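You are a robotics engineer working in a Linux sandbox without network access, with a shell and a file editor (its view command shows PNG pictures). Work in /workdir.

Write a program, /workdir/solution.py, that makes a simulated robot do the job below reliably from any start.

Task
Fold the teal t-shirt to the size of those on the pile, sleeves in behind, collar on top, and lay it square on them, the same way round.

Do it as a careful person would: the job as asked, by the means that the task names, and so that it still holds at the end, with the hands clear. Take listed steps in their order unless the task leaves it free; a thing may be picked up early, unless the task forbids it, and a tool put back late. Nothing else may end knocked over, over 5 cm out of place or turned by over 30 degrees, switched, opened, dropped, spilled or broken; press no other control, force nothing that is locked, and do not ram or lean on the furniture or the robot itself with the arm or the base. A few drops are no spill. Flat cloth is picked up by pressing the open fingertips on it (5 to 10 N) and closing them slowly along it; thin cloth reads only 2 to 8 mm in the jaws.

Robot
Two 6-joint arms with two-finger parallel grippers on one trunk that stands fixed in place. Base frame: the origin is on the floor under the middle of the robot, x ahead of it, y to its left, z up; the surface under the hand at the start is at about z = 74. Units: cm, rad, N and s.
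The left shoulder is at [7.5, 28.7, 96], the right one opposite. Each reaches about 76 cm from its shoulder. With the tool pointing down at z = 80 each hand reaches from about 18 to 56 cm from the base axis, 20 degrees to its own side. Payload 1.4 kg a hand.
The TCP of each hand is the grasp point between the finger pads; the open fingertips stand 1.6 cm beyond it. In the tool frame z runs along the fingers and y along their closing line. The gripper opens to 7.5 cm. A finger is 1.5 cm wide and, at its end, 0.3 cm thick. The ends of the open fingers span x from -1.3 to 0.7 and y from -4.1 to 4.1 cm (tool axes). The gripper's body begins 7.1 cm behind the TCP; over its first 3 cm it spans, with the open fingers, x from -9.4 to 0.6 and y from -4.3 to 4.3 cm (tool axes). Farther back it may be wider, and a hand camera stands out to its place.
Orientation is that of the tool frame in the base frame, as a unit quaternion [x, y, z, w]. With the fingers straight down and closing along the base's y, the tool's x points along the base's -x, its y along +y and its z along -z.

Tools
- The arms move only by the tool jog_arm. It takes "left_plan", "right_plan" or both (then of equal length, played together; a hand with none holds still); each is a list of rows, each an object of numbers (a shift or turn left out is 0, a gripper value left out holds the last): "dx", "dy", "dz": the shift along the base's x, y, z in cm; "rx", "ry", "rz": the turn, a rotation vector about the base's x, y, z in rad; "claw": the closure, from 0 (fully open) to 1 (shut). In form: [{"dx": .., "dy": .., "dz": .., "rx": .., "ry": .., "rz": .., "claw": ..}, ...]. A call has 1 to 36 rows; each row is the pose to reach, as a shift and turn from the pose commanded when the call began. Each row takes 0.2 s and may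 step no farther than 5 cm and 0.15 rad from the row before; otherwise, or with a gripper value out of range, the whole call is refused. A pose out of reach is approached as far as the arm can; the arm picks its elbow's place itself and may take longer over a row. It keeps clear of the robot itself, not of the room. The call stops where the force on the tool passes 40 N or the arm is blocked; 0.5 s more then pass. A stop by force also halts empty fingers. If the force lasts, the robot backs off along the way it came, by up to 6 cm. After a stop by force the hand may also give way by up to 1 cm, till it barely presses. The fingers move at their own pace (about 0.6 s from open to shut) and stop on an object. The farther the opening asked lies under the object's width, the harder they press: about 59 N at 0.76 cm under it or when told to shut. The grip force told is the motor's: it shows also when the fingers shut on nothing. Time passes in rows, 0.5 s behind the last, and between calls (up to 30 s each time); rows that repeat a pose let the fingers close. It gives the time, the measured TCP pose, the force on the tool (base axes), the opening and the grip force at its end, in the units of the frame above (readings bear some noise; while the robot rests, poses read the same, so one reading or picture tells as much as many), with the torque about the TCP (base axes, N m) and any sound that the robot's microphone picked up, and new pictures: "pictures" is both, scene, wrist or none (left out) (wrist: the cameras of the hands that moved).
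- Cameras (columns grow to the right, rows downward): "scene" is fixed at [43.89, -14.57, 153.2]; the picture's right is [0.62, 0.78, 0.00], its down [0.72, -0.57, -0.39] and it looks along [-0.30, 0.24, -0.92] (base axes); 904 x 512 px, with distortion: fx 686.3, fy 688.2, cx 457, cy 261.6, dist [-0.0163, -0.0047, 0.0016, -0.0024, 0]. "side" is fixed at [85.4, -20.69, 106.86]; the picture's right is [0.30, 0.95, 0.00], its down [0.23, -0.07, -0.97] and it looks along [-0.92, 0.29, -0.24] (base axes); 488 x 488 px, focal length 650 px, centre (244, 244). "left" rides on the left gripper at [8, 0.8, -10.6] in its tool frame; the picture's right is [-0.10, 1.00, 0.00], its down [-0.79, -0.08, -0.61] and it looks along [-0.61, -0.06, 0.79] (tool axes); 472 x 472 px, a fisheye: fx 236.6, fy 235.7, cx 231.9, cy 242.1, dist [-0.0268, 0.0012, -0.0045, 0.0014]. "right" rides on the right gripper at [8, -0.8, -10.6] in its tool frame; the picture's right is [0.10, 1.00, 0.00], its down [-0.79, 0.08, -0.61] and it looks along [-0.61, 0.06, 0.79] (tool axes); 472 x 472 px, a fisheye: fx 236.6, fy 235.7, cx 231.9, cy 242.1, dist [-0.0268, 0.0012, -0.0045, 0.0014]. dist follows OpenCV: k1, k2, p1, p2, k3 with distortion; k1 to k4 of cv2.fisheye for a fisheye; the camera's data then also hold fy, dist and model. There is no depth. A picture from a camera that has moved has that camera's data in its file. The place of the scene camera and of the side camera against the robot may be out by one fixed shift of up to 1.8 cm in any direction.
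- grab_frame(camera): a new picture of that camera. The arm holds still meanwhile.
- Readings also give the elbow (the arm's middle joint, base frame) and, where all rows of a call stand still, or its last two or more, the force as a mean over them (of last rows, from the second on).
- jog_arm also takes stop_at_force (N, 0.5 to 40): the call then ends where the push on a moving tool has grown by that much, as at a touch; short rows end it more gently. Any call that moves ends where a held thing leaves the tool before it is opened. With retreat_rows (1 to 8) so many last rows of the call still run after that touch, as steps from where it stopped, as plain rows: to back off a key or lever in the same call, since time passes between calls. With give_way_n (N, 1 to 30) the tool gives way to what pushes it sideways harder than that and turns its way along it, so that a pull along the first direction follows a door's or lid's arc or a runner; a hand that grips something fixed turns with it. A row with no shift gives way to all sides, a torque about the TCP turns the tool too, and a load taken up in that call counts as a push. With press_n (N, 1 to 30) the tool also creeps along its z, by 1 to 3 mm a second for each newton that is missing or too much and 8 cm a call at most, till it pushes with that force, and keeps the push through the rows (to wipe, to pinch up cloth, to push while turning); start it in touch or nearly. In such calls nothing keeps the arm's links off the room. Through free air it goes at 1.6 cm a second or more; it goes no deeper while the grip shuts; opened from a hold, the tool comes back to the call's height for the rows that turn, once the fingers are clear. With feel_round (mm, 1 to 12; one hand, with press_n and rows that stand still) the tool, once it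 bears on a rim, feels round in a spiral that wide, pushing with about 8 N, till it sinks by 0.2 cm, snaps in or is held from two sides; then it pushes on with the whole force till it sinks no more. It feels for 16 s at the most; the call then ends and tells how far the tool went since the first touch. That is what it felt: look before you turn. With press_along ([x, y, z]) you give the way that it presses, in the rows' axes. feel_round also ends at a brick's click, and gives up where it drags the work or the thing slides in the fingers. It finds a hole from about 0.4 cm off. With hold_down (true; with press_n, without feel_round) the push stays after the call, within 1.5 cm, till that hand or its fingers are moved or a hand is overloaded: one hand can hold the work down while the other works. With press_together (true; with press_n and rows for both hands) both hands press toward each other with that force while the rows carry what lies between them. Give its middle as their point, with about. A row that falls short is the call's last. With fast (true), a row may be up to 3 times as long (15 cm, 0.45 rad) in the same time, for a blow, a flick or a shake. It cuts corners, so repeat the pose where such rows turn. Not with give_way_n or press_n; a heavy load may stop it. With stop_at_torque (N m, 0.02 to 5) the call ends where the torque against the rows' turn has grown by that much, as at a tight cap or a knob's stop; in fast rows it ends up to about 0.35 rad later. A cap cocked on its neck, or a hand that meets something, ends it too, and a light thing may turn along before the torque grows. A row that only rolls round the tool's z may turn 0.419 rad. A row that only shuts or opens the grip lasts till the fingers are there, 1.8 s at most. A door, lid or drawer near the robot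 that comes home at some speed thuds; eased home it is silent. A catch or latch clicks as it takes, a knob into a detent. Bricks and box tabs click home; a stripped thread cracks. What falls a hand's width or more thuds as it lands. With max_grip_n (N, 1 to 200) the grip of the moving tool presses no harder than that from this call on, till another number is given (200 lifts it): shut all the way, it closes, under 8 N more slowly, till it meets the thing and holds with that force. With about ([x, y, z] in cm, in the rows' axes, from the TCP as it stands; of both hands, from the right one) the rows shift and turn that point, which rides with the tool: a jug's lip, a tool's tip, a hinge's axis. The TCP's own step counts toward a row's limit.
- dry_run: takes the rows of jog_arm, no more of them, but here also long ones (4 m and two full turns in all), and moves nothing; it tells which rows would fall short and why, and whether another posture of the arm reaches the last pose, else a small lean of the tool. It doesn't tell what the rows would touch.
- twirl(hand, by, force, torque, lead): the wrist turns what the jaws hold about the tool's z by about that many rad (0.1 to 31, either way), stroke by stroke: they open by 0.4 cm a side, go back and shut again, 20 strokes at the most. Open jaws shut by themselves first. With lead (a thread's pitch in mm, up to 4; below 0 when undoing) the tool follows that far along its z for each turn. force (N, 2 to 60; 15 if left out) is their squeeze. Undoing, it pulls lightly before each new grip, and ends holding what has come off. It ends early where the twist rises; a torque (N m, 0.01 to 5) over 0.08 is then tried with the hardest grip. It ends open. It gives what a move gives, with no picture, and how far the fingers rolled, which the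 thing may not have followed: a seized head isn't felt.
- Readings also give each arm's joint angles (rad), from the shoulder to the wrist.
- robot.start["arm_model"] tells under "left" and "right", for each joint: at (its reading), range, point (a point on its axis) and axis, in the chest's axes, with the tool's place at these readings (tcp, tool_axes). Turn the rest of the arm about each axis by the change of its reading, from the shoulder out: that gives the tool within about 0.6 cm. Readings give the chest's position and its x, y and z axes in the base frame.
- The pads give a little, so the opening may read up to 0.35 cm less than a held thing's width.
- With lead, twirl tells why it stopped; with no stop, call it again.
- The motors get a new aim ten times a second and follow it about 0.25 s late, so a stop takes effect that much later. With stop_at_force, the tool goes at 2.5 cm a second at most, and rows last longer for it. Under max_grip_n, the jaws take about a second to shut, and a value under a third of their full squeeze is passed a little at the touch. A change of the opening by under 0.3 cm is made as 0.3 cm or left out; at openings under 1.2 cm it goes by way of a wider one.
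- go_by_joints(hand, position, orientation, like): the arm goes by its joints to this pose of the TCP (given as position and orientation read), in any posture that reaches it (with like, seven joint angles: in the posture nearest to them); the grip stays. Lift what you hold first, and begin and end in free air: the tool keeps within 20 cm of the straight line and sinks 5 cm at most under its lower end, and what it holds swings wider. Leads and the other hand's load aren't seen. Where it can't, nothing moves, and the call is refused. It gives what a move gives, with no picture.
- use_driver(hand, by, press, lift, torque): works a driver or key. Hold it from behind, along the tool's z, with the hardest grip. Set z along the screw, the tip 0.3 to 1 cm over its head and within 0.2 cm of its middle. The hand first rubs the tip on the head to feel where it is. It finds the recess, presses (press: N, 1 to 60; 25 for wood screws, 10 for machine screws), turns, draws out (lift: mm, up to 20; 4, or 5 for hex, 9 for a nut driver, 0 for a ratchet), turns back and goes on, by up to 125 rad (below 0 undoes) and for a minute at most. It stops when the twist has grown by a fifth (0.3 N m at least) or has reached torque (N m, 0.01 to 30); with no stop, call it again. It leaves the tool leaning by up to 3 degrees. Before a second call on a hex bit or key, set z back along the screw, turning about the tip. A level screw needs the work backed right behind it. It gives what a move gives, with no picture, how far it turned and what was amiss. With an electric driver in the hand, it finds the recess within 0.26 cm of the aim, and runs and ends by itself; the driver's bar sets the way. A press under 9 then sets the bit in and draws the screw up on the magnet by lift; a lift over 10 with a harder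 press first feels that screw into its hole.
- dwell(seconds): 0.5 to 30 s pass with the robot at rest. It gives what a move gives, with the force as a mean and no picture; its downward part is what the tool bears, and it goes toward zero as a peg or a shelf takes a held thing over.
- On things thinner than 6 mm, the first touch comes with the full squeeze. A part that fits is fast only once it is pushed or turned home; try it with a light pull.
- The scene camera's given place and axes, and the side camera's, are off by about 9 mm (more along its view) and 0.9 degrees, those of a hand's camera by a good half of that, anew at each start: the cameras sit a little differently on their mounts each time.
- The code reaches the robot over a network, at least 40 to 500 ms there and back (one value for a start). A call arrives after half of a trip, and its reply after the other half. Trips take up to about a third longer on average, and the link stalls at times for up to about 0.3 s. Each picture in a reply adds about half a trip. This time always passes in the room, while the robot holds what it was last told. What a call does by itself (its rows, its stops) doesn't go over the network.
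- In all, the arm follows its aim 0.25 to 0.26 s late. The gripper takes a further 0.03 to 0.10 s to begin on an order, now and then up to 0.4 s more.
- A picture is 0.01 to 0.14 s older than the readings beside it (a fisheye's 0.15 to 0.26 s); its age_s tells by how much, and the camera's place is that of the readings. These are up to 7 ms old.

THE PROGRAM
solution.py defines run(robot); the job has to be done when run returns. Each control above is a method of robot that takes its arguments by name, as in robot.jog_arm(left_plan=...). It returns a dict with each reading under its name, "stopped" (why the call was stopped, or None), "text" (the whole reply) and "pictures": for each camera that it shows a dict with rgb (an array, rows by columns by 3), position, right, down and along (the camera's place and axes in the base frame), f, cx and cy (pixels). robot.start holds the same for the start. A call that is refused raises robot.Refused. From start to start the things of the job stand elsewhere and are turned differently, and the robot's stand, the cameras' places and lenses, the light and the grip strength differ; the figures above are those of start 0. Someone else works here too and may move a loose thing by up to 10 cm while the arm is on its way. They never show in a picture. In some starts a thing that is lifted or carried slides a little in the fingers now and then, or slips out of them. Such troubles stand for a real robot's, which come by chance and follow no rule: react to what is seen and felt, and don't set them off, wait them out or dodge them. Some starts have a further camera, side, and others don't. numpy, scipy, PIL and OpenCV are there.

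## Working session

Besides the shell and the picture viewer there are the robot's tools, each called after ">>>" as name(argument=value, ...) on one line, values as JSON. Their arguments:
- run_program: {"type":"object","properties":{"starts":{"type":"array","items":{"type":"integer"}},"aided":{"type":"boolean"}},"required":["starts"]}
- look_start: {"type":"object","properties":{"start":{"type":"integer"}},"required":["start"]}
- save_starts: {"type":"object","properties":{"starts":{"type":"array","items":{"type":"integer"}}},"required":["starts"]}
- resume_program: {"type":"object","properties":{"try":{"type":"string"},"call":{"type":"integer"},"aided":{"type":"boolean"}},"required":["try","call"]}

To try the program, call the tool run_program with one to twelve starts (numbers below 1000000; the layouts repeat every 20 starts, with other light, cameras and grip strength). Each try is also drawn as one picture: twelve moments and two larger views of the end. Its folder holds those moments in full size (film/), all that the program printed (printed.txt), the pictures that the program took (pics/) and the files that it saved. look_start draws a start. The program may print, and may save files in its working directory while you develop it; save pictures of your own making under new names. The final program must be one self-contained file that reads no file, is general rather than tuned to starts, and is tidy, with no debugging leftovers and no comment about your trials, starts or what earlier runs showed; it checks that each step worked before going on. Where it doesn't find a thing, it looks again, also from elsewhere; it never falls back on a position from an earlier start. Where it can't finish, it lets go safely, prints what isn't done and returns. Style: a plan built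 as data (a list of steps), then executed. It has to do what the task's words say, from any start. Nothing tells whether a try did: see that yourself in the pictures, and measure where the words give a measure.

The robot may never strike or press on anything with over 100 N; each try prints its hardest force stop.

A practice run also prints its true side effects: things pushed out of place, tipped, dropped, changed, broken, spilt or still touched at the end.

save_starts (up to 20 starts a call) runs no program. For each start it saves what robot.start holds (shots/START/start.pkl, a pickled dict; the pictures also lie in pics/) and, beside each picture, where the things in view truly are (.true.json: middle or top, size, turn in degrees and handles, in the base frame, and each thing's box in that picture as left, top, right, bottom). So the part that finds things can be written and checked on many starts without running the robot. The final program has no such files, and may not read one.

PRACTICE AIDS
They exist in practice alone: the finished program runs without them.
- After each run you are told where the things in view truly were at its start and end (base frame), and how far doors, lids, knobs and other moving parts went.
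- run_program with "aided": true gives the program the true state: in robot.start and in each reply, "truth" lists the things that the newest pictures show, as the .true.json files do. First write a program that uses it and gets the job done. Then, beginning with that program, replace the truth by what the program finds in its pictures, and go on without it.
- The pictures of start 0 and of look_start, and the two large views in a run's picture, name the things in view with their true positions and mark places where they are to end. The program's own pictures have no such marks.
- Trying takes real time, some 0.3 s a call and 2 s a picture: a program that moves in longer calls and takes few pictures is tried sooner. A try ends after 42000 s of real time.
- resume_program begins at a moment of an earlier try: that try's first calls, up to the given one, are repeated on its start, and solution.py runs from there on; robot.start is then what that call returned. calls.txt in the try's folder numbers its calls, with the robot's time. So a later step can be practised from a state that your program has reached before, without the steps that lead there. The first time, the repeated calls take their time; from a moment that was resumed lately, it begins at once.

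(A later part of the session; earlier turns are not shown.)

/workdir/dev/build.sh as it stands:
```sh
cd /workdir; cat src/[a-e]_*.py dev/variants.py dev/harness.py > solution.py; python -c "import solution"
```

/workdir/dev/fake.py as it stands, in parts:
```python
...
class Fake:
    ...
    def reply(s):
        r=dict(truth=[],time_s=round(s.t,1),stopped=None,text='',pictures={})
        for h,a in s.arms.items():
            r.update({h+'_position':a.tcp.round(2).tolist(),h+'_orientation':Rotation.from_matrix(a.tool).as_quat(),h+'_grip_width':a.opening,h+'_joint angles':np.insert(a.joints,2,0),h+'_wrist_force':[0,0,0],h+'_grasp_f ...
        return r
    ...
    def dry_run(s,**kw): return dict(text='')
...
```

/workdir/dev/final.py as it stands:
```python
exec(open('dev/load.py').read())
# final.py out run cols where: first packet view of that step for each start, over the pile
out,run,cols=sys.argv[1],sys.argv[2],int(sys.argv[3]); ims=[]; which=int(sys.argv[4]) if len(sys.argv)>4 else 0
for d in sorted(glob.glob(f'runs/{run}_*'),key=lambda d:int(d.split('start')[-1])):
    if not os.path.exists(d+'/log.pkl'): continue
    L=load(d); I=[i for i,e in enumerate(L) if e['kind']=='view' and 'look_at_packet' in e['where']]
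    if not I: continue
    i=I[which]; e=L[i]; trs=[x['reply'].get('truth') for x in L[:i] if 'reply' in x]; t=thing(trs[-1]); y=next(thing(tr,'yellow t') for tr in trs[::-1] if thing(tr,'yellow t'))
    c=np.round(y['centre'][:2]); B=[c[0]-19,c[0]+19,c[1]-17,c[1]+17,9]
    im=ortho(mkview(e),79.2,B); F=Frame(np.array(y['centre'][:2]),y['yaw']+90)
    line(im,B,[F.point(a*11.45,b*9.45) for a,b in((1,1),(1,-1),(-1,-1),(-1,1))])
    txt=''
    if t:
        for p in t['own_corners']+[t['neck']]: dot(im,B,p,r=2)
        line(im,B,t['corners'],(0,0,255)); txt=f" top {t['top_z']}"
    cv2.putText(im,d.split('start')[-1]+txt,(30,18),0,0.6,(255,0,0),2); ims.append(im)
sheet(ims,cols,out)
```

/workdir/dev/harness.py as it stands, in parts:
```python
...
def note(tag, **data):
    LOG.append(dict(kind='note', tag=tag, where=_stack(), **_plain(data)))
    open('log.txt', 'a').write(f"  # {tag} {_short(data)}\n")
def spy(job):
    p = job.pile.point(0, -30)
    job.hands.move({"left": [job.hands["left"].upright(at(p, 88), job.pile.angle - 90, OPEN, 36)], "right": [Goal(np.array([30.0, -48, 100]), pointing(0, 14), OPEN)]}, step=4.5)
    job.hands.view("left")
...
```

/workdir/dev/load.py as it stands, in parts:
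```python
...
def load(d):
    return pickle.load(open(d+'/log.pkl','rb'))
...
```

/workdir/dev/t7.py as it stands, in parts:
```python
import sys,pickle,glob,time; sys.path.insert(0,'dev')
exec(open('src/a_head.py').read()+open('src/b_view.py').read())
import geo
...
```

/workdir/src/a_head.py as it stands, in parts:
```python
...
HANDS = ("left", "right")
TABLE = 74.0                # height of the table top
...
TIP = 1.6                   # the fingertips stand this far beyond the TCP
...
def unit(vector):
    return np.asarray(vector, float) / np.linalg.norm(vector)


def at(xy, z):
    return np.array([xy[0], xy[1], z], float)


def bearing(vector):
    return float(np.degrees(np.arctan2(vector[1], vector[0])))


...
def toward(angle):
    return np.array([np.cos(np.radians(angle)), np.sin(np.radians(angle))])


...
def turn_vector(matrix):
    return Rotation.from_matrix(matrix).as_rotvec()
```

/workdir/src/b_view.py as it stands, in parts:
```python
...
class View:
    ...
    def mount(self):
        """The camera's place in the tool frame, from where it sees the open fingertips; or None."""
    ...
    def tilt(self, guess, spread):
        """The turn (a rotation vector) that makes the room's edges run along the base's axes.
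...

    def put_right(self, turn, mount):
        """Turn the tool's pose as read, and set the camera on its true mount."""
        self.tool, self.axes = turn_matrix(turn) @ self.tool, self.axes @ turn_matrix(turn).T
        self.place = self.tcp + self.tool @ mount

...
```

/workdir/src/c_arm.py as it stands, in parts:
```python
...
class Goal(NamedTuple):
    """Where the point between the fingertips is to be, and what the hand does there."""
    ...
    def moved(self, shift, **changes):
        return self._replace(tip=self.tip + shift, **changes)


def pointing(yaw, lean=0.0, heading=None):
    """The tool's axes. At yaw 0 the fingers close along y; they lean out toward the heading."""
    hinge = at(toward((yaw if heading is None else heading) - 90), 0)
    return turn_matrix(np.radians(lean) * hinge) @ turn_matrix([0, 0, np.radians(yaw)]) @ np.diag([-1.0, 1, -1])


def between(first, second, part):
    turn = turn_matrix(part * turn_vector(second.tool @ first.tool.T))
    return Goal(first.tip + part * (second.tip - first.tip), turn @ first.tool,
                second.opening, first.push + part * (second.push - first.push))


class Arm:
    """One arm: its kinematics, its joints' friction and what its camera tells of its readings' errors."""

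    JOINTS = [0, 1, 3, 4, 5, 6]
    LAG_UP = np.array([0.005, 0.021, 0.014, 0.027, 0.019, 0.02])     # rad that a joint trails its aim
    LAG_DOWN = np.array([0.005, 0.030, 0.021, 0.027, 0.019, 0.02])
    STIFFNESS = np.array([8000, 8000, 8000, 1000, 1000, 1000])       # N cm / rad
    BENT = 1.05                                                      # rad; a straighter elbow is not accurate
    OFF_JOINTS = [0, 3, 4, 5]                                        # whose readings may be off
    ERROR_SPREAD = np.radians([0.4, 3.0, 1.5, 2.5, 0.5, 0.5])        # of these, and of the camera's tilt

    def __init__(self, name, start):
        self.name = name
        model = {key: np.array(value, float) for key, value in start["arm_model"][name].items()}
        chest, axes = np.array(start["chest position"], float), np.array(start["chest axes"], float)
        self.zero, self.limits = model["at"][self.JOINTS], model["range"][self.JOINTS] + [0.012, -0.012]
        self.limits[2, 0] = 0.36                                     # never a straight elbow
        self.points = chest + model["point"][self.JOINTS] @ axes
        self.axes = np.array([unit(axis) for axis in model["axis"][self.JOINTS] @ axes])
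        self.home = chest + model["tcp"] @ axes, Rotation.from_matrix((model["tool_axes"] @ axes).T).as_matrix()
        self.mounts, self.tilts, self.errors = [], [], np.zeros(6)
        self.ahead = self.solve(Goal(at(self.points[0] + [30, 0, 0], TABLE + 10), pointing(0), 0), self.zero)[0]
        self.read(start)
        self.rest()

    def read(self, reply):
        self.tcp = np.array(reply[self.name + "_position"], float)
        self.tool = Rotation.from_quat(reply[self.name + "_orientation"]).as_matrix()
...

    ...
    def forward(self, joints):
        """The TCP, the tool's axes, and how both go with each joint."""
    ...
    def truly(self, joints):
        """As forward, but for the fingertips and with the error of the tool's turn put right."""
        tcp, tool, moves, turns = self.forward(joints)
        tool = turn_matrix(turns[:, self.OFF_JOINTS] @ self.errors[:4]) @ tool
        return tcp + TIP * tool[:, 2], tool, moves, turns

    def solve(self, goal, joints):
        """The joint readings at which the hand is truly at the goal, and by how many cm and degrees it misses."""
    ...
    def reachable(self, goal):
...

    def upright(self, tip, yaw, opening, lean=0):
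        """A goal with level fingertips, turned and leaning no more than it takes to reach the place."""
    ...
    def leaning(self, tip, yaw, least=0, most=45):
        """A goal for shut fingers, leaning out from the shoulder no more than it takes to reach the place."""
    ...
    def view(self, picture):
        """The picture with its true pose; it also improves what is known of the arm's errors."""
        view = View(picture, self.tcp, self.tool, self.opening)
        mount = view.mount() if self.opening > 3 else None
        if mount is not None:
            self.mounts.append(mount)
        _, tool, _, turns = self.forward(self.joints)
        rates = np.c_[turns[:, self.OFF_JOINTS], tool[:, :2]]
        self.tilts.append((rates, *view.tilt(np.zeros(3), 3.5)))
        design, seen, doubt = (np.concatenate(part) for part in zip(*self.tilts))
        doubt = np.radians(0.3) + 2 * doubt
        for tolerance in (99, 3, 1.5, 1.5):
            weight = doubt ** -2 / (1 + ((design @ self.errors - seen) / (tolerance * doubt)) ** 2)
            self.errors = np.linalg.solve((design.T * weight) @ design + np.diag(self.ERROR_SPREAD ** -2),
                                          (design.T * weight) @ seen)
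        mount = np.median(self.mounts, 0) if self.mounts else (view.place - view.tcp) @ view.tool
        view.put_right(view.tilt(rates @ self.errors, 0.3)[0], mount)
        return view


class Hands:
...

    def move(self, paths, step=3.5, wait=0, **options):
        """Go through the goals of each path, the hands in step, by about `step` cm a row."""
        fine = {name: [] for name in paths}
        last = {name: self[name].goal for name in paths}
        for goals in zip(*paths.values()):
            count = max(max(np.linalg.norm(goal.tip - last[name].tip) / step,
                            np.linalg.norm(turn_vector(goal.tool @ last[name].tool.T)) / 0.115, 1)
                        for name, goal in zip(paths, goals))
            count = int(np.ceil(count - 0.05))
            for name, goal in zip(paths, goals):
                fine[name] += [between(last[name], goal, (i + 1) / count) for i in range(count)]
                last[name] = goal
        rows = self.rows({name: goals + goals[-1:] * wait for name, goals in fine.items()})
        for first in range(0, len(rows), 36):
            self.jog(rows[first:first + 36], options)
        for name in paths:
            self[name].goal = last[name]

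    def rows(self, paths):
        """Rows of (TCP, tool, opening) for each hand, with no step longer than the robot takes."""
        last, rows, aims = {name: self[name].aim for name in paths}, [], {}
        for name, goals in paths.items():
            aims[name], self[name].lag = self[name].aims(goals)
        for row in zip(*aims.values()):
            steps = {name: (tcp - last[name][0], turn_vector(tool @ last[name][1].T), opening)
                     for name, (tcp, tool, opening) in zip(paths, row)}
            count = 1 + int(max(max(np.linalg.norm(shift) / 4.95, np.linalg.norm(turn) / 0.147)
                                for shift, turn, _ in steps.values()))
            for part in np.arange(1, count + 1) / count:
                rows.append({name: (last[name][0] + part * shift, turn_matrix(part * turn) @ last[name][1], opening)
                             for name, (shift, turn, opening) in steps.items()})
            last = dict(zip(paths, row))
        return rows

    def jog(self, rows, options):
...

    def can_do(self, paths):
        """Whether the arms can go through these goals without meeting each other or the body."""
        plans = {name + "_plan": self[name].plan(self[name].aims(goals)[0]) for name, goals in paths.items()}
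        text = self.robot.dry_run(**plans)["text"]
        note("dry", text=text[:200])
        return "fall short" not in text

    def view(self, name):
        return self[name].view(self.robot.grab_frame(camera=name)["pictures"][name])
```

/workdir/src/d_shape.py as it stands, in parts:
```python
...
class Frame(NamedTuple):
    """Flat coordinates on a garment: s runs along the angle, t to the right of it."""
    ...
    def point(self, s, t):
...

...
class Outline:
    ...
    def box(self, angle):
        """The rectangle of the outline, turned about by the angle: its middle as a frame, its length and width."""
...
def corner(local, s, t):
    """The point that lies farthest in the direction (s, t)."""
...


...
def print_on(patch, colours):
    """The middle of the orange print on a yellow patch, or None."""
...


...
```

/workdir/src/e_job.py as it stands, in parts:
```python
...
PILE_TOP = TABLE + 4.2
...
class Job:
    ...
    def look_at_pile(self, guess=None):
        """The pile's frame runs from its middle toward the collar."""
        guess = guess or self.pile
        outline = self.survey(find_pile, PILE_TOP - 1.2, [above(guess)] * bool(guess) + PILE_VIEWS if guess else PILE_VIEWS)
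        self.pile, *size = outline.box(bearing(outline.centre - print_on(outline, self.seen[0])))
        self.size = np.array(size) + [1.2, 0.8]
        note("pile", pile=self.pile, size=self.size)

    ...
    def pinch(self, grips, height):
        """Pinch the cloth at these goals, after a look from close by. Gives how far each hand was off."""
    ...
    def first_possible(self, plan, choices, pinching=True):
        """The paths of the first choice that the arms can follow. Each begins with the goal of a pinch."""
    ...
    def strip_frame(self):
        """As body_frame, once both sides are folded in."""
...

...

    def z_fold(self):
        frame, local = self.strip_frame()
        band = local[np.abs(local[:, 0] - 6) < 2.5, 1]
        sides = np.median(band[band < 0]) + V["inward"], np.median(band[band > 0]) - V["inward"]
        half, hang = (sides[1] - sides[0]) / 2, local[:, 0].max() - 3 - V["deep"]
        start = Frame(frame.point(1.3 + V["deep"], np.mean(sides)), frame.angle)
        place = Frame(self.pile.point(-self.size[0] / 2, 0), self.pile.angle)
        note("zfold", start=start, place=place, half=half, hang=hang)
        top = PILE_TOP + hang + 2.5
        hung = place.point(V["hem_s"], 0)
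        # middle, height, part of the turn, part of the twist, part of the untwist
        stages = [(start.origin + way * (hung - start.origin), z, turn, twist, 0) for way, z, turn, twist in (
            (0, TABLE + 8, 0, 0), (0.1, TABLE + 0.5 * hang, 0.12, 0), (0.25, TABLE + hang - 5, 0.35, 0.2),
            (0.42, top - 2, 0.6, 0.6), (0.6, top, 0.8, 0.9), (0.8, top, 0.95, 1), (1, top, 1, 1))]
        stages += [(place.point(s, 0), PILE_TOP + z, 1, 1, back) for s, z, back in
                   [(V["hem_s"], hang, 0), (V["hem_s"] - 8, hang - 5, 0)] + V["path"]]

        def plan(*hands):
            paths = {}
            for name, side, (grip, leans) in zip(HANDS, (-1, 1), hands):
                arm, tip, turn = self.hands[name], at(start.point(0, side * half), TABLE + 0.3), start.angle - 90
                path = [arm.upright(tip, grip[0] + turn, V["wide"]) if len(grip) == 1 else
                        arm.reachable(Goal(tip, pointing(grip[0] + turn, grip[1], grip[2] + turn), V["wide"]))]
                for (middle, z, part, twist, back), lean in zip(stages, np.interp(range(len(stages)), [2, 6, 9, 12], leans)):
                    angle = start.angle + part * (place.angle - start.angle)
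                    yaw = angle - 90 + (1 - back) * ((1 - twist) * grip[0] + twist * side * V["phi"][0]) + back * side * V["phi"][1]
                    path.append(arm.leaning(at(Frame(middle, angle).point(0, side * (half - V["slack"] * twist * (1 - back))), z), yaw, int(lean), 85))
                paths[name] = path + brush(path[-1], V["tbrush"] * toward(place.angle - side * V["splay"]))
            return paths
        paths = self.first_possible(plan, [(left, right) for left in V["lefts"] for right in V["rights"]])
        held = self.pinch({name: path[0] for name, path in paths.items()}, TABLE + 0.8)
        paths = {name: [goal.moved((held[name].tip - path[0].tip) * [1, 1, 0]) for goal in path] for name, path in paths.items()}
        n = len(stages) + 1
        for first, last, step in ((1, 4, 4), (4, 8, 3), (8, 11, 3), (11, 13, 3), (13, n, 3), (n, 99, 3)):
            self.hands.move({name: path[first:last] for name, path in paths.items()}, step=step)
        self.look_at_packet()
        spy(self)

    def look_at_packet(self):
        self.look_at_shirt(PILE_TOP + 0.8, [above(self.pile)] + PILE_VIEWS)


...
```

```bash
cd /workdir; python - <<'E'
s=open('src/c_arm.py').read()
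s=s.replace('''    ERROR_SPREAD = np.radians([0.4, 3.0, 1.5, 2.5, 0.5, 0.5])        # of these, and of the camera's tilt
''','''    ERROR_SPREAD = np.radians([0.4, 3.0, 1.5, 2.5, 0.5, 0.5])        # of these, and of the camera's tilt
    DROOP = 0.04                                                     # rad that the wrist gives under a level tool
''')
s=s.replace('''        self.mounts, self.tilts, self.errors = [], [], np.zeros(6)
        self.ahead = self.solve(Goal(at(self.points[0] + [30, 0, 0], TABLE + 10), pointing(0), 0), self.zero)[0]
''','''        self.mounts, self.tilts, self.errors, self.zeroed = [], [], np.zeros(6), np.zeros((3, 6))
        self.ahead = self.solve(Goal(at(self.points[0] + [30, 0, 0], TABLE + 10), pointing(0), 0), self.zero)[0]
        self.zeroed = self.forward(self.ahead)[2]
''')
s=s.replace('''        """As forward, but for the fingertips and with the error of the tool's turn put right."""
        tcp, tool, moves, turns = self.forward(joints)
''','''        """As forward, but for the fingertips and with the errors of the readings put right.

        The wrist's errors turn the tool; they also shift it, except where the arm points straight ahead.
        """
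        tcp, tool, moves, turns = self.forward(joints)
        lean = tool[:2, 2] @ unit((tcp - self.points[0])[:2])
        tcp = tcp + (moves - self.zeroed)[:, 3:] @ self.errors[1:4] + moves[:, 3] * self.DROOP * lean
''')
s=s.replace('''        view.put_right(view.tilt(rates @ self.errors, 0.3)[0], mount)
''','''        tip, true_tool = self.truly(self.joints)[:2]
        shift = tip - TIP * true_tool[:, 2] - self.forward(self.joints)[0]
        view.put_right(shift, view.tilt(rates @ self.errors, 0.3)[0], mount)
''')
a=s.index("    def move(self, paths"); b=s.index("    def rows(self, paths):")
s=s[:a]+'''    def in_steps(self, paths, last, step, turn):
        """The paths from these goals on, the hands in step, by about so many cm and rad at a time."""
        fine, last = {name: [] for name in paths}, dict(last)
        for goals in zip(*paths.values()):
            count = max(max(np.linalg.norm(goal.tip - last[name].tip) / step,
                            np.linalg.norm(turn_vector(goal.tool @ last[name].tool.T)) / turn, 1)
                        for name, goal in zip(paths, goals))
            count = int(np.ceil(count - 0.05))
            for name, goal in zip(paths, goals):
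                fine[name] += [between(last[name], goal, (i + 1) / count) for i in range(count)]
                last[name] = goal
        return fine

    def move(self, paths, step=3.5, wait=0, **options):
        """Go through the goals of each path, by about `step` cm a row."""
        fine = self.in_steps(paths, {name: self[name].goal for name in paths}, step, 0.115)
        rows = self.rows({name: goals + goals[-1:] * wait for name, goals in fine.items()})
        for first in range(0, len(rows), 36):
            self.jog(rows[first:first + 36], options)
        for name, goals in paths.items():
            self[name].goal = goals[-1]

'''+s[b:]
a=s.index("    def can_do(self, paths):"); b=s.index("    def view(self, name):\n        return self[name]")
s=s[:a]+'''    def can_do(self, paths):
        """Whether the arms can go through these goals without meeting each other or the body."""
        fine = self.in_steps(paths, {name: goals[0] for name, goals in paths.items()}, 6.5, 0.4)
        aims = {name: self[name].aims(goals)[0] for name, goals in fine.items()}
        for first in range(0, min(map(len, aims.values())), 36):
            text = self.robot.dry_run(**{name + "_plan": self[name].plan(aims[name][first:first + 36])
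                                         for name in paths})["text"]
            note("dry", text=text[:200])
            if "fall short" in text:
                return False
        return True

'''+s[b:]
open('src/c_arm.py','w').write(s)
s=open('src/b_view.py').read()
s=s.replace('''    def put_right(self, turn, mount):
        """Turn the tool's pose as read, and set the camera on its true mount."""
''','''    def put_right(self, shift, turn, mount):
        """Shift and turn the tool's pose as read, and set the camera on its true mount."""
        self.tcp = self.tcp + shift
''')
open('src/b_view.py','w').write(s)

s=open('src/e_job.py').read()
s=s.replace('''        self.pile, *size = outline.box(bearing(outline.centre - print_on(outline, self.seen[0])))
''','''        box, *size = outline.box(bearing(outline.centre - print_on(outline, self.seen[0])))
        self.pile = Frame(box.point(0.6, -0.15), box.angle - 1.3)
''')
a=s.index("    def z_fold(self):"); b=s.index("    def look_at_packet(self):")
s=s[:a]+'''    def z_fold(self):
        frame, local = self.strip_frame()
        spots, hangs = {}, {}
        for name, side, (down, inward) in zip(HANDS, (-1, 1), V["spots"]):
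            s, t = corner(local[local[:, 0] < 8], -0.6, side)
            spots[name] = np.array([s + down, t - side * inward])
            hangs[name] = local[side * local[:, 1] > 5, 0].max() - spots[name][0] - V["gather"]
        hang, middle = np.mean(list(hangs.values())), np.mean(list(spots.values()), 0)
        start = Frame(frame.point(*middle), frame.angle)
        place = Frame(self.pile.point(-self.size[0] / 2, V["aside"]), self.pile.angle)
        note("zfold", start=start, place=place, half=spots["right"][1] - middle[1], hang=hang, spots=spots, hangs=hangs)
        top, touch = PILE_TOP + hang + 2.5, V["lay"][0][0]
        hung = place.point(touch, 0)
        # middle, height, part of the turn, part of the twist, part of the untwist
        stages = [(start.origin + way * (hung - start.origin), z, turn, twist, 0) for way, z, turn, twist in (
            (0, TABLE + 8, 0, 0), (0.1, TABLE + 0.5 * hang, 0.12, 0), (0.25, TABLE + hang - 5, 0.35, 0.2),
            (0.42, top - 2, 0.6, 0.6), (0.6, top, 0.8, 0.9), (0.8, top, 0.95, 1), (1, top, 1, 1))]
        end = self.size[0] - middle[0] - V["short"]
        stages += [(place.point(s, 0), PILE_TOP + hang - z, 1, 1, 0) for s, z in V["lay"]]
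        stages += [(place.point(s * end, 0), PILE_TOP + z, 1, 1, back) for s, z, back in V["path"]]

        def plan(*hands):
            paths = {}
            for name, side, (grip, leans), phi in zip(HANDS, (-1, 1), hands, V["phi"]):
                arm, tip, turn = self.hands[name], at(frame.point(*spots[name]), TABLE + 0.3), start.angle - 90
                path = [arm.upright(tip, grip[0] + turn, V["wide"]) if len(grip) == 1 else
                        arm.reachable(Goal(tip, pointing(grip[0] + turn, grip[1], grip[2] + turn), V["wide"]))]
                ds, dt = spots[name] - middle
                for (centre, z, part, twist, back), lean in zip(stages, np.interp(range(len(stages)), [2, 6, 9, 12], leans)):
                    angle = start.angle + part * (place.angle - start.angle)
                    yaw = angle - 90 + (1 - back) * ((1 - twist) * grip[0] + twist * side * phi) + back * side * V["last_phi"]
                    held = twist * (1 - back)
                    spot = Frame(centre, angle).point(ds * (1 - twist - back), dt - side * (V["slack"] * held - V["taut"] * back))
                    path.append(arm.leaning(at(spot, z - held * (ds + side * V["tilt"])), yaw, int(lean), 85))
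                paths[name] = path + [path[-1].moved(at(far * toward(place.angle - side * V["splay"]), high), opening=V["ropen"])
                                      for far, high in V["release"]]
            return paths
        paths = self.first_possible(plan, [(left, right) for left in V["lefts"] for right in V["rights"]])
        held = self.pinch({name: path[0] for name, path in paths.items()}, TABLE + 0.8)
        paths = {name: [goal.moved((held[name].tip - path[0].tip) * [1, 1, 0]) for goal in path] for name, path in paths.items()}
        n, laid = len(stages) + 1, 8 + len(V["lay"])

        def go(first, last, step=3):
            self.hands.move({name: path[first:last] for name, path in paths.items()}, step=step)
        go(1, 4, 4)
        go(4, 8)
        for attempt in range(3):
            go(8, laid, V["lstep"])
            hem = [place.local(np.array(p[:2])) for t in self.hands.robot.truth if "teal" in t["name"] for p in t["own_corners"][:2]]
            note("hem", hem=hem)
            if not hem or attempt == 2 or max(abs(p[1]) for p in hem) < 9.5:
                break
            go(7, 8)
        go(laid, n - 3)
        go(n - 3, n)
        go(n, 99)
        self.look_at_packet()
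        spy(self)

'''+s[b:]
open('src/e_job.py','w').write(s)
open('dev/variants.py','w').write('''
def lefts(*grips): return [(g, l) for g in grips for l in ((25, 40, 30, 0), (40, 55, 45, 45))]
def rights(*yaws): return [((yaw,), (0, 25, 0, 0)) for yaw in yaws]
G45, G55, G75, G90 = (-45, 15, -45), (-55, 18, -55), (-75, 22, -75), (-90, 24, -90)
LOW = [(0.15, 17.5, 0), (0.5, 11.5, 0.3), (0.85, 5.5, 0.8), (1, 3.2, 1)]
LOWER = [(0.15, 17.5, 0), (0.5, 10.5, 0.3), (0.8, 4.5, 1), (1, 2.4, 1)]
CRUSH = [(16, 0), (8, 5), (-1, 17.5)]
DRAG = [(20, 1), (10, 3), (1, 8), (-1, 17.5)]
DRAG2 = [(22, 2), (13, 4), (2, 9), (-2, 17.5)]
BRUSH = ((0.5, 0), (1.2, 0), (2.0, 0.2), (3.5, 0.8), (2.5, 9))
RISE = ((0.7, 0), (1.5, 0.3), (2.3, 1.0), (3.0, 2.5), (2.5, 9))
DIAG = dict(lefts=lefts(G55, G75), rights=rights(55, 75), spots=((0.7, 0.9), (0.7, 0.9)), wide=3.5, gather=1.3)
CROSS = dict(lefts=lefts(G75, G90), rights=rights(75), spots=((0.9, 1.3), (1.1, 1.3)), wide=4.0, gather=0.8)
FLAP = dict(lefts=lefts(G45, G55, G75), rights=rights(55, 75), spots=((2.2, 0.9), (1.5, 0.9)), wide=4.0, gather=1.3)
V = dict(arch=1.5, open=3.5, brush=3.5, y=-14.5, hem=(-2.2, 5.8, 3.7), sh=(2, 1, 0.7), out=28, back=2, near=26.5,
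         cuff=(1.0, -1.0), grab=1.5, loss=1.3, farlean=25, edges=(9.2, 9.3), fopen=4.5, fhem=(2.0, 0.6), fz=2.2,
         steps=["bring_pile_near", "z_fold"], reach=64, beyond=-2, pstep=2.0,
         splay=0, lay=DRAG, path=LOW, phi=(75, 60), last_phi=10, slack=0.5, taut=0.3, tilt=0, aside=0, short=2.5, lstep=3,
         ropen=3.0, release=BRUSH, film=('z_fold',), **DIAG)
WIDE = dict(hem=(-2.2, 6.8, 5.7))
VARIANTS = [dict(),
            dict(CROSS),
            dict(FLAP),
            dict(WIDE, lay=CRUSH, release=RISE),
            dict(CROSS, **WIDE, lay=DRAG2, phi=(88, 75), release=RISE, ropen=2.0),
            dict(FLAP, **WIDE, lay=DRAG2, phi=(60, 45), path=LOWER, splay=-20),
            dict(WIDE, slack=2.0, taut=0.8, sh=(2, 1, -0.5), ropen=2.0),
            dict(CROSS, tilt=1.0, slack=1.2, last_phi=45, sh=(2, 1, -0.5), splay=-25),
            dict(WIDE, phi=(88, 45), slack=0, taut=1.0, last_phi=-15, path=LOWER, release=RISE),
            dict(WIDE, spots=((0.3, 0.5), (0.4, 0.5)), wide=3.5, gather=1.0, lay=DRAG2, slack=1.0),
            dict(FLAP, lay=CRUSH, slack=1.5, taut=0.8, sh=(2, 1, 0), ropen=4.5),
            dict(CROSS, **WIDE, tilt=-1.0, last_phi=70, taut=0.6, sh=(2, 1, 0))]
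''')
E
sed -i 's/r=dict(truth=\[\]/r=dict(truth=[]/' dev/fake.py
sh dev/build.sh; for k in 0 4 8; do python dev/fake.py $((2400+20*k)) 3000 | grep -v miss | cut -c1-180 | tail -4; done; python - <<'E'
import pickle,sys
sys.path.insert(0,'/workdir'); import solution
L=pickle.load(open('/workdir/runs/018_start2363/log.pkl','rb')); e=[e for e in L if e['kind']=='jog_arm'][-1]; print(e['reply']['text'][:1200])
E
```

```text
55 grab_frame z_fold/look_at_packet/look_at_shirt/survey/view t=114.8 real=4 stop=None
56 jog_arm z_fold/spy/move/jog t=117.8 real=4 stop=None | l n=11 p=[33.38, -0.11, 89.74] F=[0, 0, 0] w=7.5 g=0 | r n=11 p=[29.9, -48.24, 101.58] F=[0, 0, 0] w=7.5 g=0
57 grab_frame z_fold/spy/view t=118.1 real=4 stop=None

55 grab_frame z_fold/look_at_packet/look_at_shirt/survey/view t=115.4 real=4 stop=None
56 jog_arm z_fold/spy/move/jog t=118.4 real=4 stop=None | l n=11 p=[33.35, -0.11, 89.76] F=[0, 0, 0] w=7.5 g=0 | r n=11 p=[29.9, -48.23, 101.58] F=[0, 0, 0] w=7.5 g=0
57 grab_frame z_fold/spy/view t=118.7 real=4 stop=None

55 grab_frame z_fold/look_at_packet/look_at_shirt/survey/view t=116.8 real=4 stop=None
56 jog_arm z_fold/spy/move/jog t=119.8 real=4 stop=None | l n=11 p=[33.38, -0.11, 89.74] F=[0, 0, 0] w=7.5 g=0 | r n=11 p=[29.9, -48.24, 101.58] F=[0, 0, 0] w=7.5 g=0
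57 grab_frame z_fold/spy/view t=120.1 real=4 stop=None

time_s: 84.3
left_position: [53.19, -17.56, 119.86]
left_orientation: [0.716, 0.326, 0.219, 0.577]
left_wrist_force: [-1.2, 1.9, -1.6]
left_ft_torque: [-0.08, -0.03, 0.05]
left_grip_width: 0.27
left_grasp_force: 52.4
left_joint angles: [0.878, 0.887, 0.0, 0.375, 0.552, 1.663, -1.484]
left_elbow: [20.4, 12.68, 112.7]
right_position: [57.51, -29.43, 120.42]
right_orientation: [0.147, 0.84, 0.107, 0.512]
right_wrist_force: [2.1, 0.2, 1.8]
right_ft_torque: [-0.05, 0.01, 0.04]
right_grip_width: 0.37
right_grasp_force: 51.9
right_joint angles: [-0.038, 0.358, 0.0, 0.855, 0.831, 1.506, 0.347]
right_elbow: [17.18, -30.4, 120.71]
left joints allow a turn about the tool's z of: [0.524, 0.0]
right joints allow a turn about the tool's z of: [1.745, -2.443]
chest position: [-0.0, -0.0, 96.0]
chest axes: [[1.0, 0.0, 0.0], [0.0, 1.0, 0.0], [0.0, 0.0, 1.0]]
stops so far: 1
stopped in row 14 (left hand): the arm was blocked; the commanded pose is now the measured one
```

```bash
cd /workdir
python - <<'E'
exec(open('/workdir/dev/load.py').read()) if __import__('os').chdir('/workdir') is None else 0
start=pickle.load(open('shots/4/start.pkl','rb')); a=Arm('left',start)
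for z in (119,108,99,81):
  o=[]
  for r in (56,60,62,64,66,68,70):
    tip=at(a.points[0,:2]+r*toward(-48),z)
    try:
        g=a.leaning(tip,-150,0,85); q=a.solve(g,a.ahead)[0]; o.append(f"{r}:{np.degrees(np.arccos(-g.tool[2,2])):.0f}/{q[2]:.2f}")
    except OutOfReach: o.append(f"{r}:-")
  print(z,o)
E
```

```text
119 ['56:55/0.72', '60:60/0.62', '62:65/0.74', '64:70/0.81', '66:70/0.52', '68:75/0.57', '70:80/0.56']
108 ['56:40/0.89', '60:45/0.76', '62:50/0.83', '64:55/0.89', '66:55/0.63', '68:60/0.68', '70:65/0.69']
99 ['56:30/0.99', '60:35/0.84', '62:40/0.89', '64:45/0.93', '66:50/0.95', '68:50/0.70', '70:55/0.70']
81 ['56:15/1.01', '60:25/1.04', '62:30/1.05', '64:30/0.82', '66:35/0.82', '68:40/0.79', '70:45/0.75']
```

>>> run_program(starts=[2404,2429,2456,2472,2498,2515,2522,2554,2565,2599,2600,2633], aided=true)

```text
start 2404: the program ran to its end; ended at 76 s after 44 calls; force stops 0; side effects: tee pile was pushed out of place; picture: runs/019_start2404/film.png
truly, at the start (base frame, cm): teal t-shirt middle [39.6, -1.8, 75.2], its own corners (two of the hem, then the upper outer ends) [[47.1, 15.1, 75.1], [42.6, 12.4, 74.2], [54.1, 2.6, 74.8], [41.0, -11.5, 74.6]], the middle of its top edge [40.8, -19.5, 74.2], 47% lying open; folded yellow t-shirt middle [38.6, -40.8, 77.1], turned -78.0 degrees; folded white t-shirt middle [38.5, -39.9, 75.0], turned -80.0 degrees
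truly, at the end (base frame, cm): teal t-shirt middle [34.4, 3.3, 74.8], its own corners (two of the hem, then the upper outer ends) [[33.1, 25.7, 75.3], [37.5, 24.3, 75.3], [29.1, -7.4, 76.4], [36.6, -5.4, 74.5]], the middle of its top edge [34.8, -15.9, 74.2], 52% lying open; folded yellow t-shirt middle [37.1, -29.3, 77.1], turned -83.0 degrees; folded white t-shirt middle [37.0, -28.6, 75.0], turned -84.0 degrees
<run_path>.OutOfReach: the arms would be in each other's way

start 2429: the program ran to its end; ended at 110 s after 52 calls; force stops 0; side effects: tee pile was pushed out of place; picture: runs/019_start2429/film.png
truly, at the start (base frame, cm): teal t-shirt middle [42.6, 7.1, 75.2], its own corners (two of the hem, then the upper outer ends) [[46.1, 25.3, 75.1], [42.3, 21.6, 74.2], [55.7, 14.7, 74.8], [46.2, -2.0, 74.6]], the middle of its top edge [47.8, -9.9, 74.2], 47% lying open; folded yellow t-shirt middle [47.8, -35.4, 77.1], turned -77.0 degrees; folded white t-shirt middle [47.7, -34.5, 75.0], turned -79.0 degrees
truly, at the end (base frame, cm): teal t-shirt middle [42.2, -27.9, 78.8], its own corners (two of the hem, then the upper outer ends) [[40.0, -15.0, 74.2], [51.3, -37.6, 76.9], [47.8, -26.2, 78.3], [46.5, -21.6, 78.9]], the middle of its top edge [55.2, -24.9, 78.3], 38% lying open; folded yellow t-shirt middle [44.7, -28.0, 77.1], turned -67.0 degrees; folded white t-shirt middle [44.5, -28.4, 75.0], turned -70.0 degrees

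start 2456: the program ran to its end; ended at 87 s after 48 calls; force stops 0; side effects: tee pile was pushed out of place; picture: runs/019_start2456/film.png
truly, at the start (base frame, cm): teal t-shirt middle [31.4, 3.2, 75.2], its own corners (two of the hem, then the upper outer ends) [[38.2, 20.4, 75.1], [33.8, 17.5, 74.2], [45.7, 8.2, 74.8], [33.2, -6.4, 74.6]], the middle of its top edge [33.4, -14.4, 74.2], 47% lying open; folded yellow t-shirt middle [38.2, -41.2, 77.1], turned -76.0 degrees; folded white t-shirt middle [38.0, -40.3, 75.0], turned -78.0 degrees; checked napkin middle [68.9, -0.5, 75.3], its own corners [[83.1, 14.2, 74.0], [57.3, 17.0, 74.0], [58.0, -17.0, 74.0], [74.2, -18.6, 74.0]], 65% lying open; wooden cruet stand middle [63.6, -34.0, 75.3], turned 90.0 degrees
truly, at the end (base frame, cm): teal t-shirt middle [33.0, 3.4, 74.8], its own corners (two of the hem, then the upper outer ends) [[30.8, 25.7, 75.5], [34.5, 25.1, 75.7], [34.7, -7.2, 75.5], [34.9, -6.0, 74.5]], the middle of its top edge [33.9, -15.8, 74.2], 50% lying open; folded yellow t-shirt middle [36.2, -29.7, 77.1], turned -79.0 degrees; folded white t-shirt middle [36.0, -29.0, 75.0], turned -80.0 degrees; bread basket middle [69.0, 34.0, 76.0], turned 90.0 degrees; wooden cruet stand middle [63.6, -34.0, 75.3], turned 90.0 degrees
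<run_path>.OutOfReach: the arms would be in each other's way

start 2472: the program ran to its end; ended at 124 s after 60 calls; force stops 0; side effects: tee pile was pushed out of place; picture: runs/019_start2472/film.png
truly, at the start (base frame, cm): teal t-shirt middle [30.5, -2.2, 75.2], its own corners (two of the hem, then the upper outer ends) [[37.9, 14.8, 75.1], [33.4, 12.0, 74.2], [44.9, 2.4, 74.9], [32.0, -11.8, 74.6]], the middle of its top edge [31.9, -19.9, 74.2], 47% lying open; folded yellow t-shirt middle [38.1, -39.6, 77.1], turned -104.0 degrees; folded white t-shirt middle [38.0, -39.4, 75.0], turned -106.0 degrees; wooden cruet stand middle [68.6, -39.0, 75.3], turned 90.0 degrees
truly, at the end (base frame, cm): teal t-shirt middle [37.9, -30.0, 78.5], its own corners (two of the hem, then the upper outer ends) [[43.5, -19.2, 74.2], [46.5, -44.4, 74.2], [40.7, -26.7, 78.8], [39.5, -22.4, 78.8]], the middle of its top edge [50.3, -27.7, 78.3], 39% lying open; folded yellow t-shirt middle [39.4, -30.1, 77.1], turned -72.0 degrees; folded white t-shirt middle [39.4, -29.7, 75.0], turned -77.0 degrees

start 2498: the program ran to its end; ended at 125 s after 57 calls; force stops 0; side effects: tee pile was pushed out of place; picture: runs/019_start2498/film.png
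truly, at the start (base frame, cm): teal t-shirt middle [46.9, 3.5, 75.2], its own corners (two of the hem, then the upper outer ends) [[50.9, 21.6, 75.1], [47.0, 18.0, 74.2], [60.2, 10.7, 74.8], [50.2, -5.7, 74.6]], the middle of its top edge [51.6, -13.6, 74.2], 47% lying open; folded yellow t-shirt middle [41.9, -34.5, 77.1], turned -84.0 degrees; folded white t-shirt middle [41.9, -33.8, 75.0], turned -86.0 degrees
truly, at the end (base frame, cm): teal t-shirt middle [41.0, -27.1, 79.0], its own corners (two of the hem, then the upper outer ends) [[44.8, -14.4, 74.2], [49.2, -29.9, 79.1], [46.2, -23.9, 79.7], [44.2, -26.6, 79.8]], the middle of its top edge [45.5, -29.0, 80.7], 30% lying open; folded yellow t-shirt middle [41.0, -28.7, 77.1], turned -74.0 degrees; folded white t-shirt middle [40.9, -27.9, 75.0], turned -75.0 degrees

start 2515: the program ran to its end; ended at 118 s after 52 calls; force stops 0; side effects: tee pile was pushed out of place; picture: runs/019_start2515/film.png
truly, at the start (base frame, cm): teal t-shirt middle [37.8, 2.6, 75.2], its own corners (two of the hem, then the upper outer ends) [[47.2, 18.6, 75.1], [42.4, 16.4, 74.2], [52.7, 5.3, 74.9], [38.1, -7.2, 74.6]], the middle of its top edge [37.0, -15.1, 74.2], 47% lying open; folded yellow t-shirt middle [40.2, -36.1, 77.1], turned -91.0 degrees; folded white t-shirt middle [40.0, -36.0, 75.0], turned -94.0 degrees
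truly, at the end (base frame, cm): teal t-shirt middle [41.1, -30.9, 79.2], its own corners (two of the hem, then the upper outer ends) [[52.0, -22.8, 77.8], [51.8, -34.4, 79.7], [43.3, -26.7, 78.6], [42.0, -30.6, 79.1]], the middle of its top edge [50.3, -28.0, 78.9], 29% lying open; folded yellow t-shirt middle [39.8, -30.1, 77.1], turned -73.0 degrees; folded white t-shirt middle [39.7, -29.5, 75.0], turned -75.0 degrees

start 2522: the program ran to its end; ended at 87 s after 44 calls; force stops 0; side effects: tee pile was pushed out of place; child tee is still touched; picture: runs/019_start2522/film.png
truly, at the start (base frame, cm): teal t-shirt middle [46.5, -1.5, 75.2], its own corners (two of the hem, then the upper outer ends) [[50.9, 16.5, 75.1], [46.9, 13.0, 74.2], [59.9, 5.4, 74.8], [49.7, -10.7, 74.6]], the middle of its top edge [50.9, -18.7, 74.2], 47% lying open; folded yellow t-shirt middle [42.2, -40.6, 77.1], turned -84.0 degrees; folded white t-shirt middle [42.2, -39.9, 75.0], turned -87.0 degrees
truly, at the end (base frame, cm): teal t-shirt middle [34.5, -3.2, 80.8], its own corners (two of the hem, then the upper outer ends) [[34.8, 15.8, 75.6], [36.8, 15.5, 75.7], [31.6, -9.2, 88.9], [35.3, -10.6, 84.4]], the middle of its top edge [34.3, -17.1, 91.3], 40% lying open; folded yellow t-shirt middle [40.7, -29.3, 77.1], turned -74.0 degrees; folded white t-shirt middle [40.6, -28.7, 75.0], turned -75.0 degrees
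<run_path>.Trouble: a move was cut short (out of reach)

start 2554: the program ran to its end; ended at 124 s after 60 calls; force stops 0; side effects: none; picture: runs/019_start2554/film.png
truly, at the start (base frame, cm): teal t-shirt middle [31.9, 2.0, 75.2], its own corners (two of the hem, then the upper outer ends) [[37.0, 19.8, 75.1], [33.0, 16.5, 74.2], [45.6, 8.4, 74.8], [34.6, -7.4, 74.6]], the middle of its top edge [35.5, -15.3, 74.2], 47% lying open; folded yellow t-shirt middle [42.6, -34.2, 77.1], turned -68.0 degrees; folded white t-shirt middle [42.4, -33.8, 75.0], turned -71.0 degrees
truly, at the end (base frame, cm): teal t-shirt middle [69.5, -16.4, 76.9], its own corners (two of the hem, then the upper outer ends) [[60.6, -9.8, 74.2], [66.0, -25.5, 75.2], [74.2, -14.0, 74.8], [68.4, -11.9, 74.1]], the middle of its top edge [75.8, -10.3, 76.9], 28% lying open; bread basket middle [74.0, 39.0, 76.0], turned 90.0 degrees
<run_path>.Trouble: it is not in sight

start 2565: the program ran to its end; ended at 52 s after 26 calls; force stops 0; side effects: none; picture: runs/019_start2565/film.png
truly, at the start (base frame, cm): teal t-shirt middle [36.2, 10.5, 75.2], its own corners (two of the hem, then the upper outer ends) [[44.6, 27.1, 75.1], [39.9, 24.5, 74.2], [50.9, 14.2, 74.8], [37.2, 0.8, 74.6]], the middle of its top edge [36.6, -7.2, 74.2], 47% lying open; folded yellow t-shirt middle [36.0, -27.9, 77.1], turned -92.0 degrees; folded white t-shirt middle [35.9, -27.8, 75.0], turned -95.0 degrees
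truly, at the end (base frame, cm): teal t-shirt middle [34.6, 6.1, 74.8], its own corners (two of the hem, then the upper outer ends) [[34.8, 27.4, 76.2], [39.1, 27.2, 76.1], [30.2, -5.2, 76.1], [36.6, -3.2, 74.6]], the middle of its top edge [33.9, -13.4, 74.2], 54% lying open; folded yellow t-shirt middle [36.0, -27.9, 77.1], turned -92.0 degrees; folded white t-shirt middle [35.9, -27.8, 75.0], turned -95.0 degrees
<run_path>.OutOfReach: the arms would be in each other's way

start 2599: the program ran to its end; ended at 111 s after 51 calls; force stops 0; side effects: tee pile was pushed out of place; picture: runs/019_start2599/film.png
truly, at the start (base frame, cm): teal t-shirt middle [36.5, 5.4, 75.2], its own corners (two of the hem, then the upper outer ends) [[45.9, 21.4, 75.1], [41.1, 19.2, 74.2], [51.4, 8.2, 74.8], [36.9, -4.4, 74.6]], the middle of its top edge [35.7, -12.3, 74.2], 47% lying open; folded yellow t-shirt middle [40.2, -39.7, 77.1], turned -112.0 degrees; folded white t-shirt middle [40.0, -38.9, 75.0], turned -114.0 degrees; wooden cruet stand middle [68.6, -34.0, 75.3], turned 90.0 degrees
truly, at the end (base frame, cm): teal t-shirt middle [41.4, -28.9, 78.4], its own corners (two of the hem, then the upper outer ends) [[45.7, -12.4, 74.2], [53.9, -37.3, 74.2], [42.6, -31.2, 78.6], [42.0, -26.2, 78.6]], the middle of its top edge [52.2, -27.7, 78.7], 37% lying open; folded yellow t-shirt middle [41.7, -30.2, 77.1], turned -73.0 degrees; folded white t-shirt middle [41.7, -29.7, 75.0], turned -78.0 degrees; checked napkin middle [73.9, -0.5, 75.3], its own corners [[88.1, 14.2, 74.0], [62.3, 17.0, 74.0], [63.0, -17.0, 74.0], [79.2, -18.6, 74.0]], 65% lying open

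start 2600: the program ran to its end; ended at 125 s after 51 calls; force stops 0; side effects: tee pile was pushed out of place; picture: runs/019_start2600/film.png
truly, at the start (base frame, cm): teal t-shirt middle [39.4, 2.7, 75.2], its own corners (two of the hem, then the upper outer ends) [[42.2, 21.0, 75.1], [38.6, 17.2, 74.2], [52.2, 10.7, 74.9], [43.3, -6.2, 74.6]], the middle of its top edge [45.2, -14.0, 74.2], 47% lying open; folded yellow t-shirt middle [45.3, -38.8, 77.1], turned -102.0 degrees; folded white t-shirt middle [45.1, -38.8, 75.0], turned -104.0 degrees
truly, at the end (base frame, cm): teal t-shirt middle [43.4, -29.1, 79.6], its own corners (two of the hem, then the upper outer ends) [[51.7, -24.1, 79.7], [51.0, -40.5, 74.2], [43.8, -26.2, 78.9], [45.9, -29.8, 79.9]], the middle of its top edge [46.0, -30.8, 81.1], 28% lying open; folded yellow t-shirt middle [43.2, -29.2, 77.1], turned -75.0 degrees; folded white t-shirt middle [43.1, -28.3, 75.0], turned -79.0 degrees

start 2633: the program ran to its end; ended at 119 s after 55 calls; force stops 0; side effects: tee pile was pushed out of place; picture: runs/019_start2633/film.png
truly, at the start (base frame, cm): teal t-shirt middle [47.9, -3.9, 75.2], its own corners (two of the hem, then the upper outer ends) [[57.4, 12.0, 75.1], [52.6, 9.8, 74.2], [62.8, -1.2, 74.9], [48.2, -13.7, 74.6]], the middle of its top edge [47.0, -21.6, 74.2], 47% lying open; folded yellow t-shirt middle [45.6, -40.3, 77.1], turned -91.0 degrees; folded white t-shirt middle [45.4, -40.1, 75.0], turned -93.0 degrees
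truly, at the end (base frame, cm): teal t-shirt middle [40.9, -28.0, 78.8], its own corners (two of the hem, then the upper outer ends) [[41.5, -19.3, 74.7], [44.9, -33.5, 79.1], [46.5, -22.8, 78.3], [42.2, -23.6, 78.6]], the middle of its top edge [52.6, -23.3, 75.5], 37% lying open; folded yellow t-shirt middle [41.9, -29.0, 77.1], turned -66.0 degrees; folded white t-shirt middle [42.1, -29.0, 75.0], turned -73.0 degrees
```

```bash
cd /workdir; python dev/final.py view/f.jpg 019 4; grep -H "# hem" runs/019*/log.txt | sed 's/runs.019_start//; s/.log.txt//'
```

```text
2429:  # hem {'hem': [[12.27, -11.57], [14.3, 3.0]]}
2429:  # hem {'hem': [[11.74, -11.36], [14.34, 8.24]]}
2429:  # hem {'hem': [[12.63, -13.7], [13.89, 11.85]]}
2472:  # hem {'hem': [[18.99, -10.94], [18.08, 7.35]]}
2472:  # hem {'hem': [[18.75, -9.86], [15.77, 15.22]]}
2472:  # hem {'hem': [[18.82, -9.42], [14.07, 15.62]]}
2498:  # hem {'hem': [[19.72, -12.97], [18.7, 1.59]]}
2498:  # hem {'hem': [[18.6, -13.74], [19.04, 1.49]]}
2498:  # hem {'hem': [[19.53, -13.03], [19.18, 3.74]]}
2515:  # hem {'hem': [[25.37, -2.88], [21.8, 7.84]]}
2554:  # hem {'hem': [[14.85, -11.73], [13.83, 11.97]]}
2554:  # hem {'hem': [[9.22, -12.08], [11.11, 10.66]]}
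2554:  # hem {'hem': [[25.75, -11.25], [28.55, 11.62]]}
2599:  # hem {'hem': [[20.76, -15.03], [19.73, 11.72]]}
2599:  # hem {'hem': [[21.29, -15.38], [20.71, 10.68]]}
2599:  # hem {'hem': [[21.7, -14.09], [20.87, 10.52]]}
2600:  # hem {'hem': [[21.52, -1.98], [20.55, 11.44]]}
2600:  # hem {'hem': [[21.85, -2.41], [18.38, 13.34]]}
2600:  # hem {'hem': [[21.24, -2.47], [16.3, 12.98]]}
2633:  # hem {'hem': [[15.32, -8.98], [12.51, 5.64]]}
```

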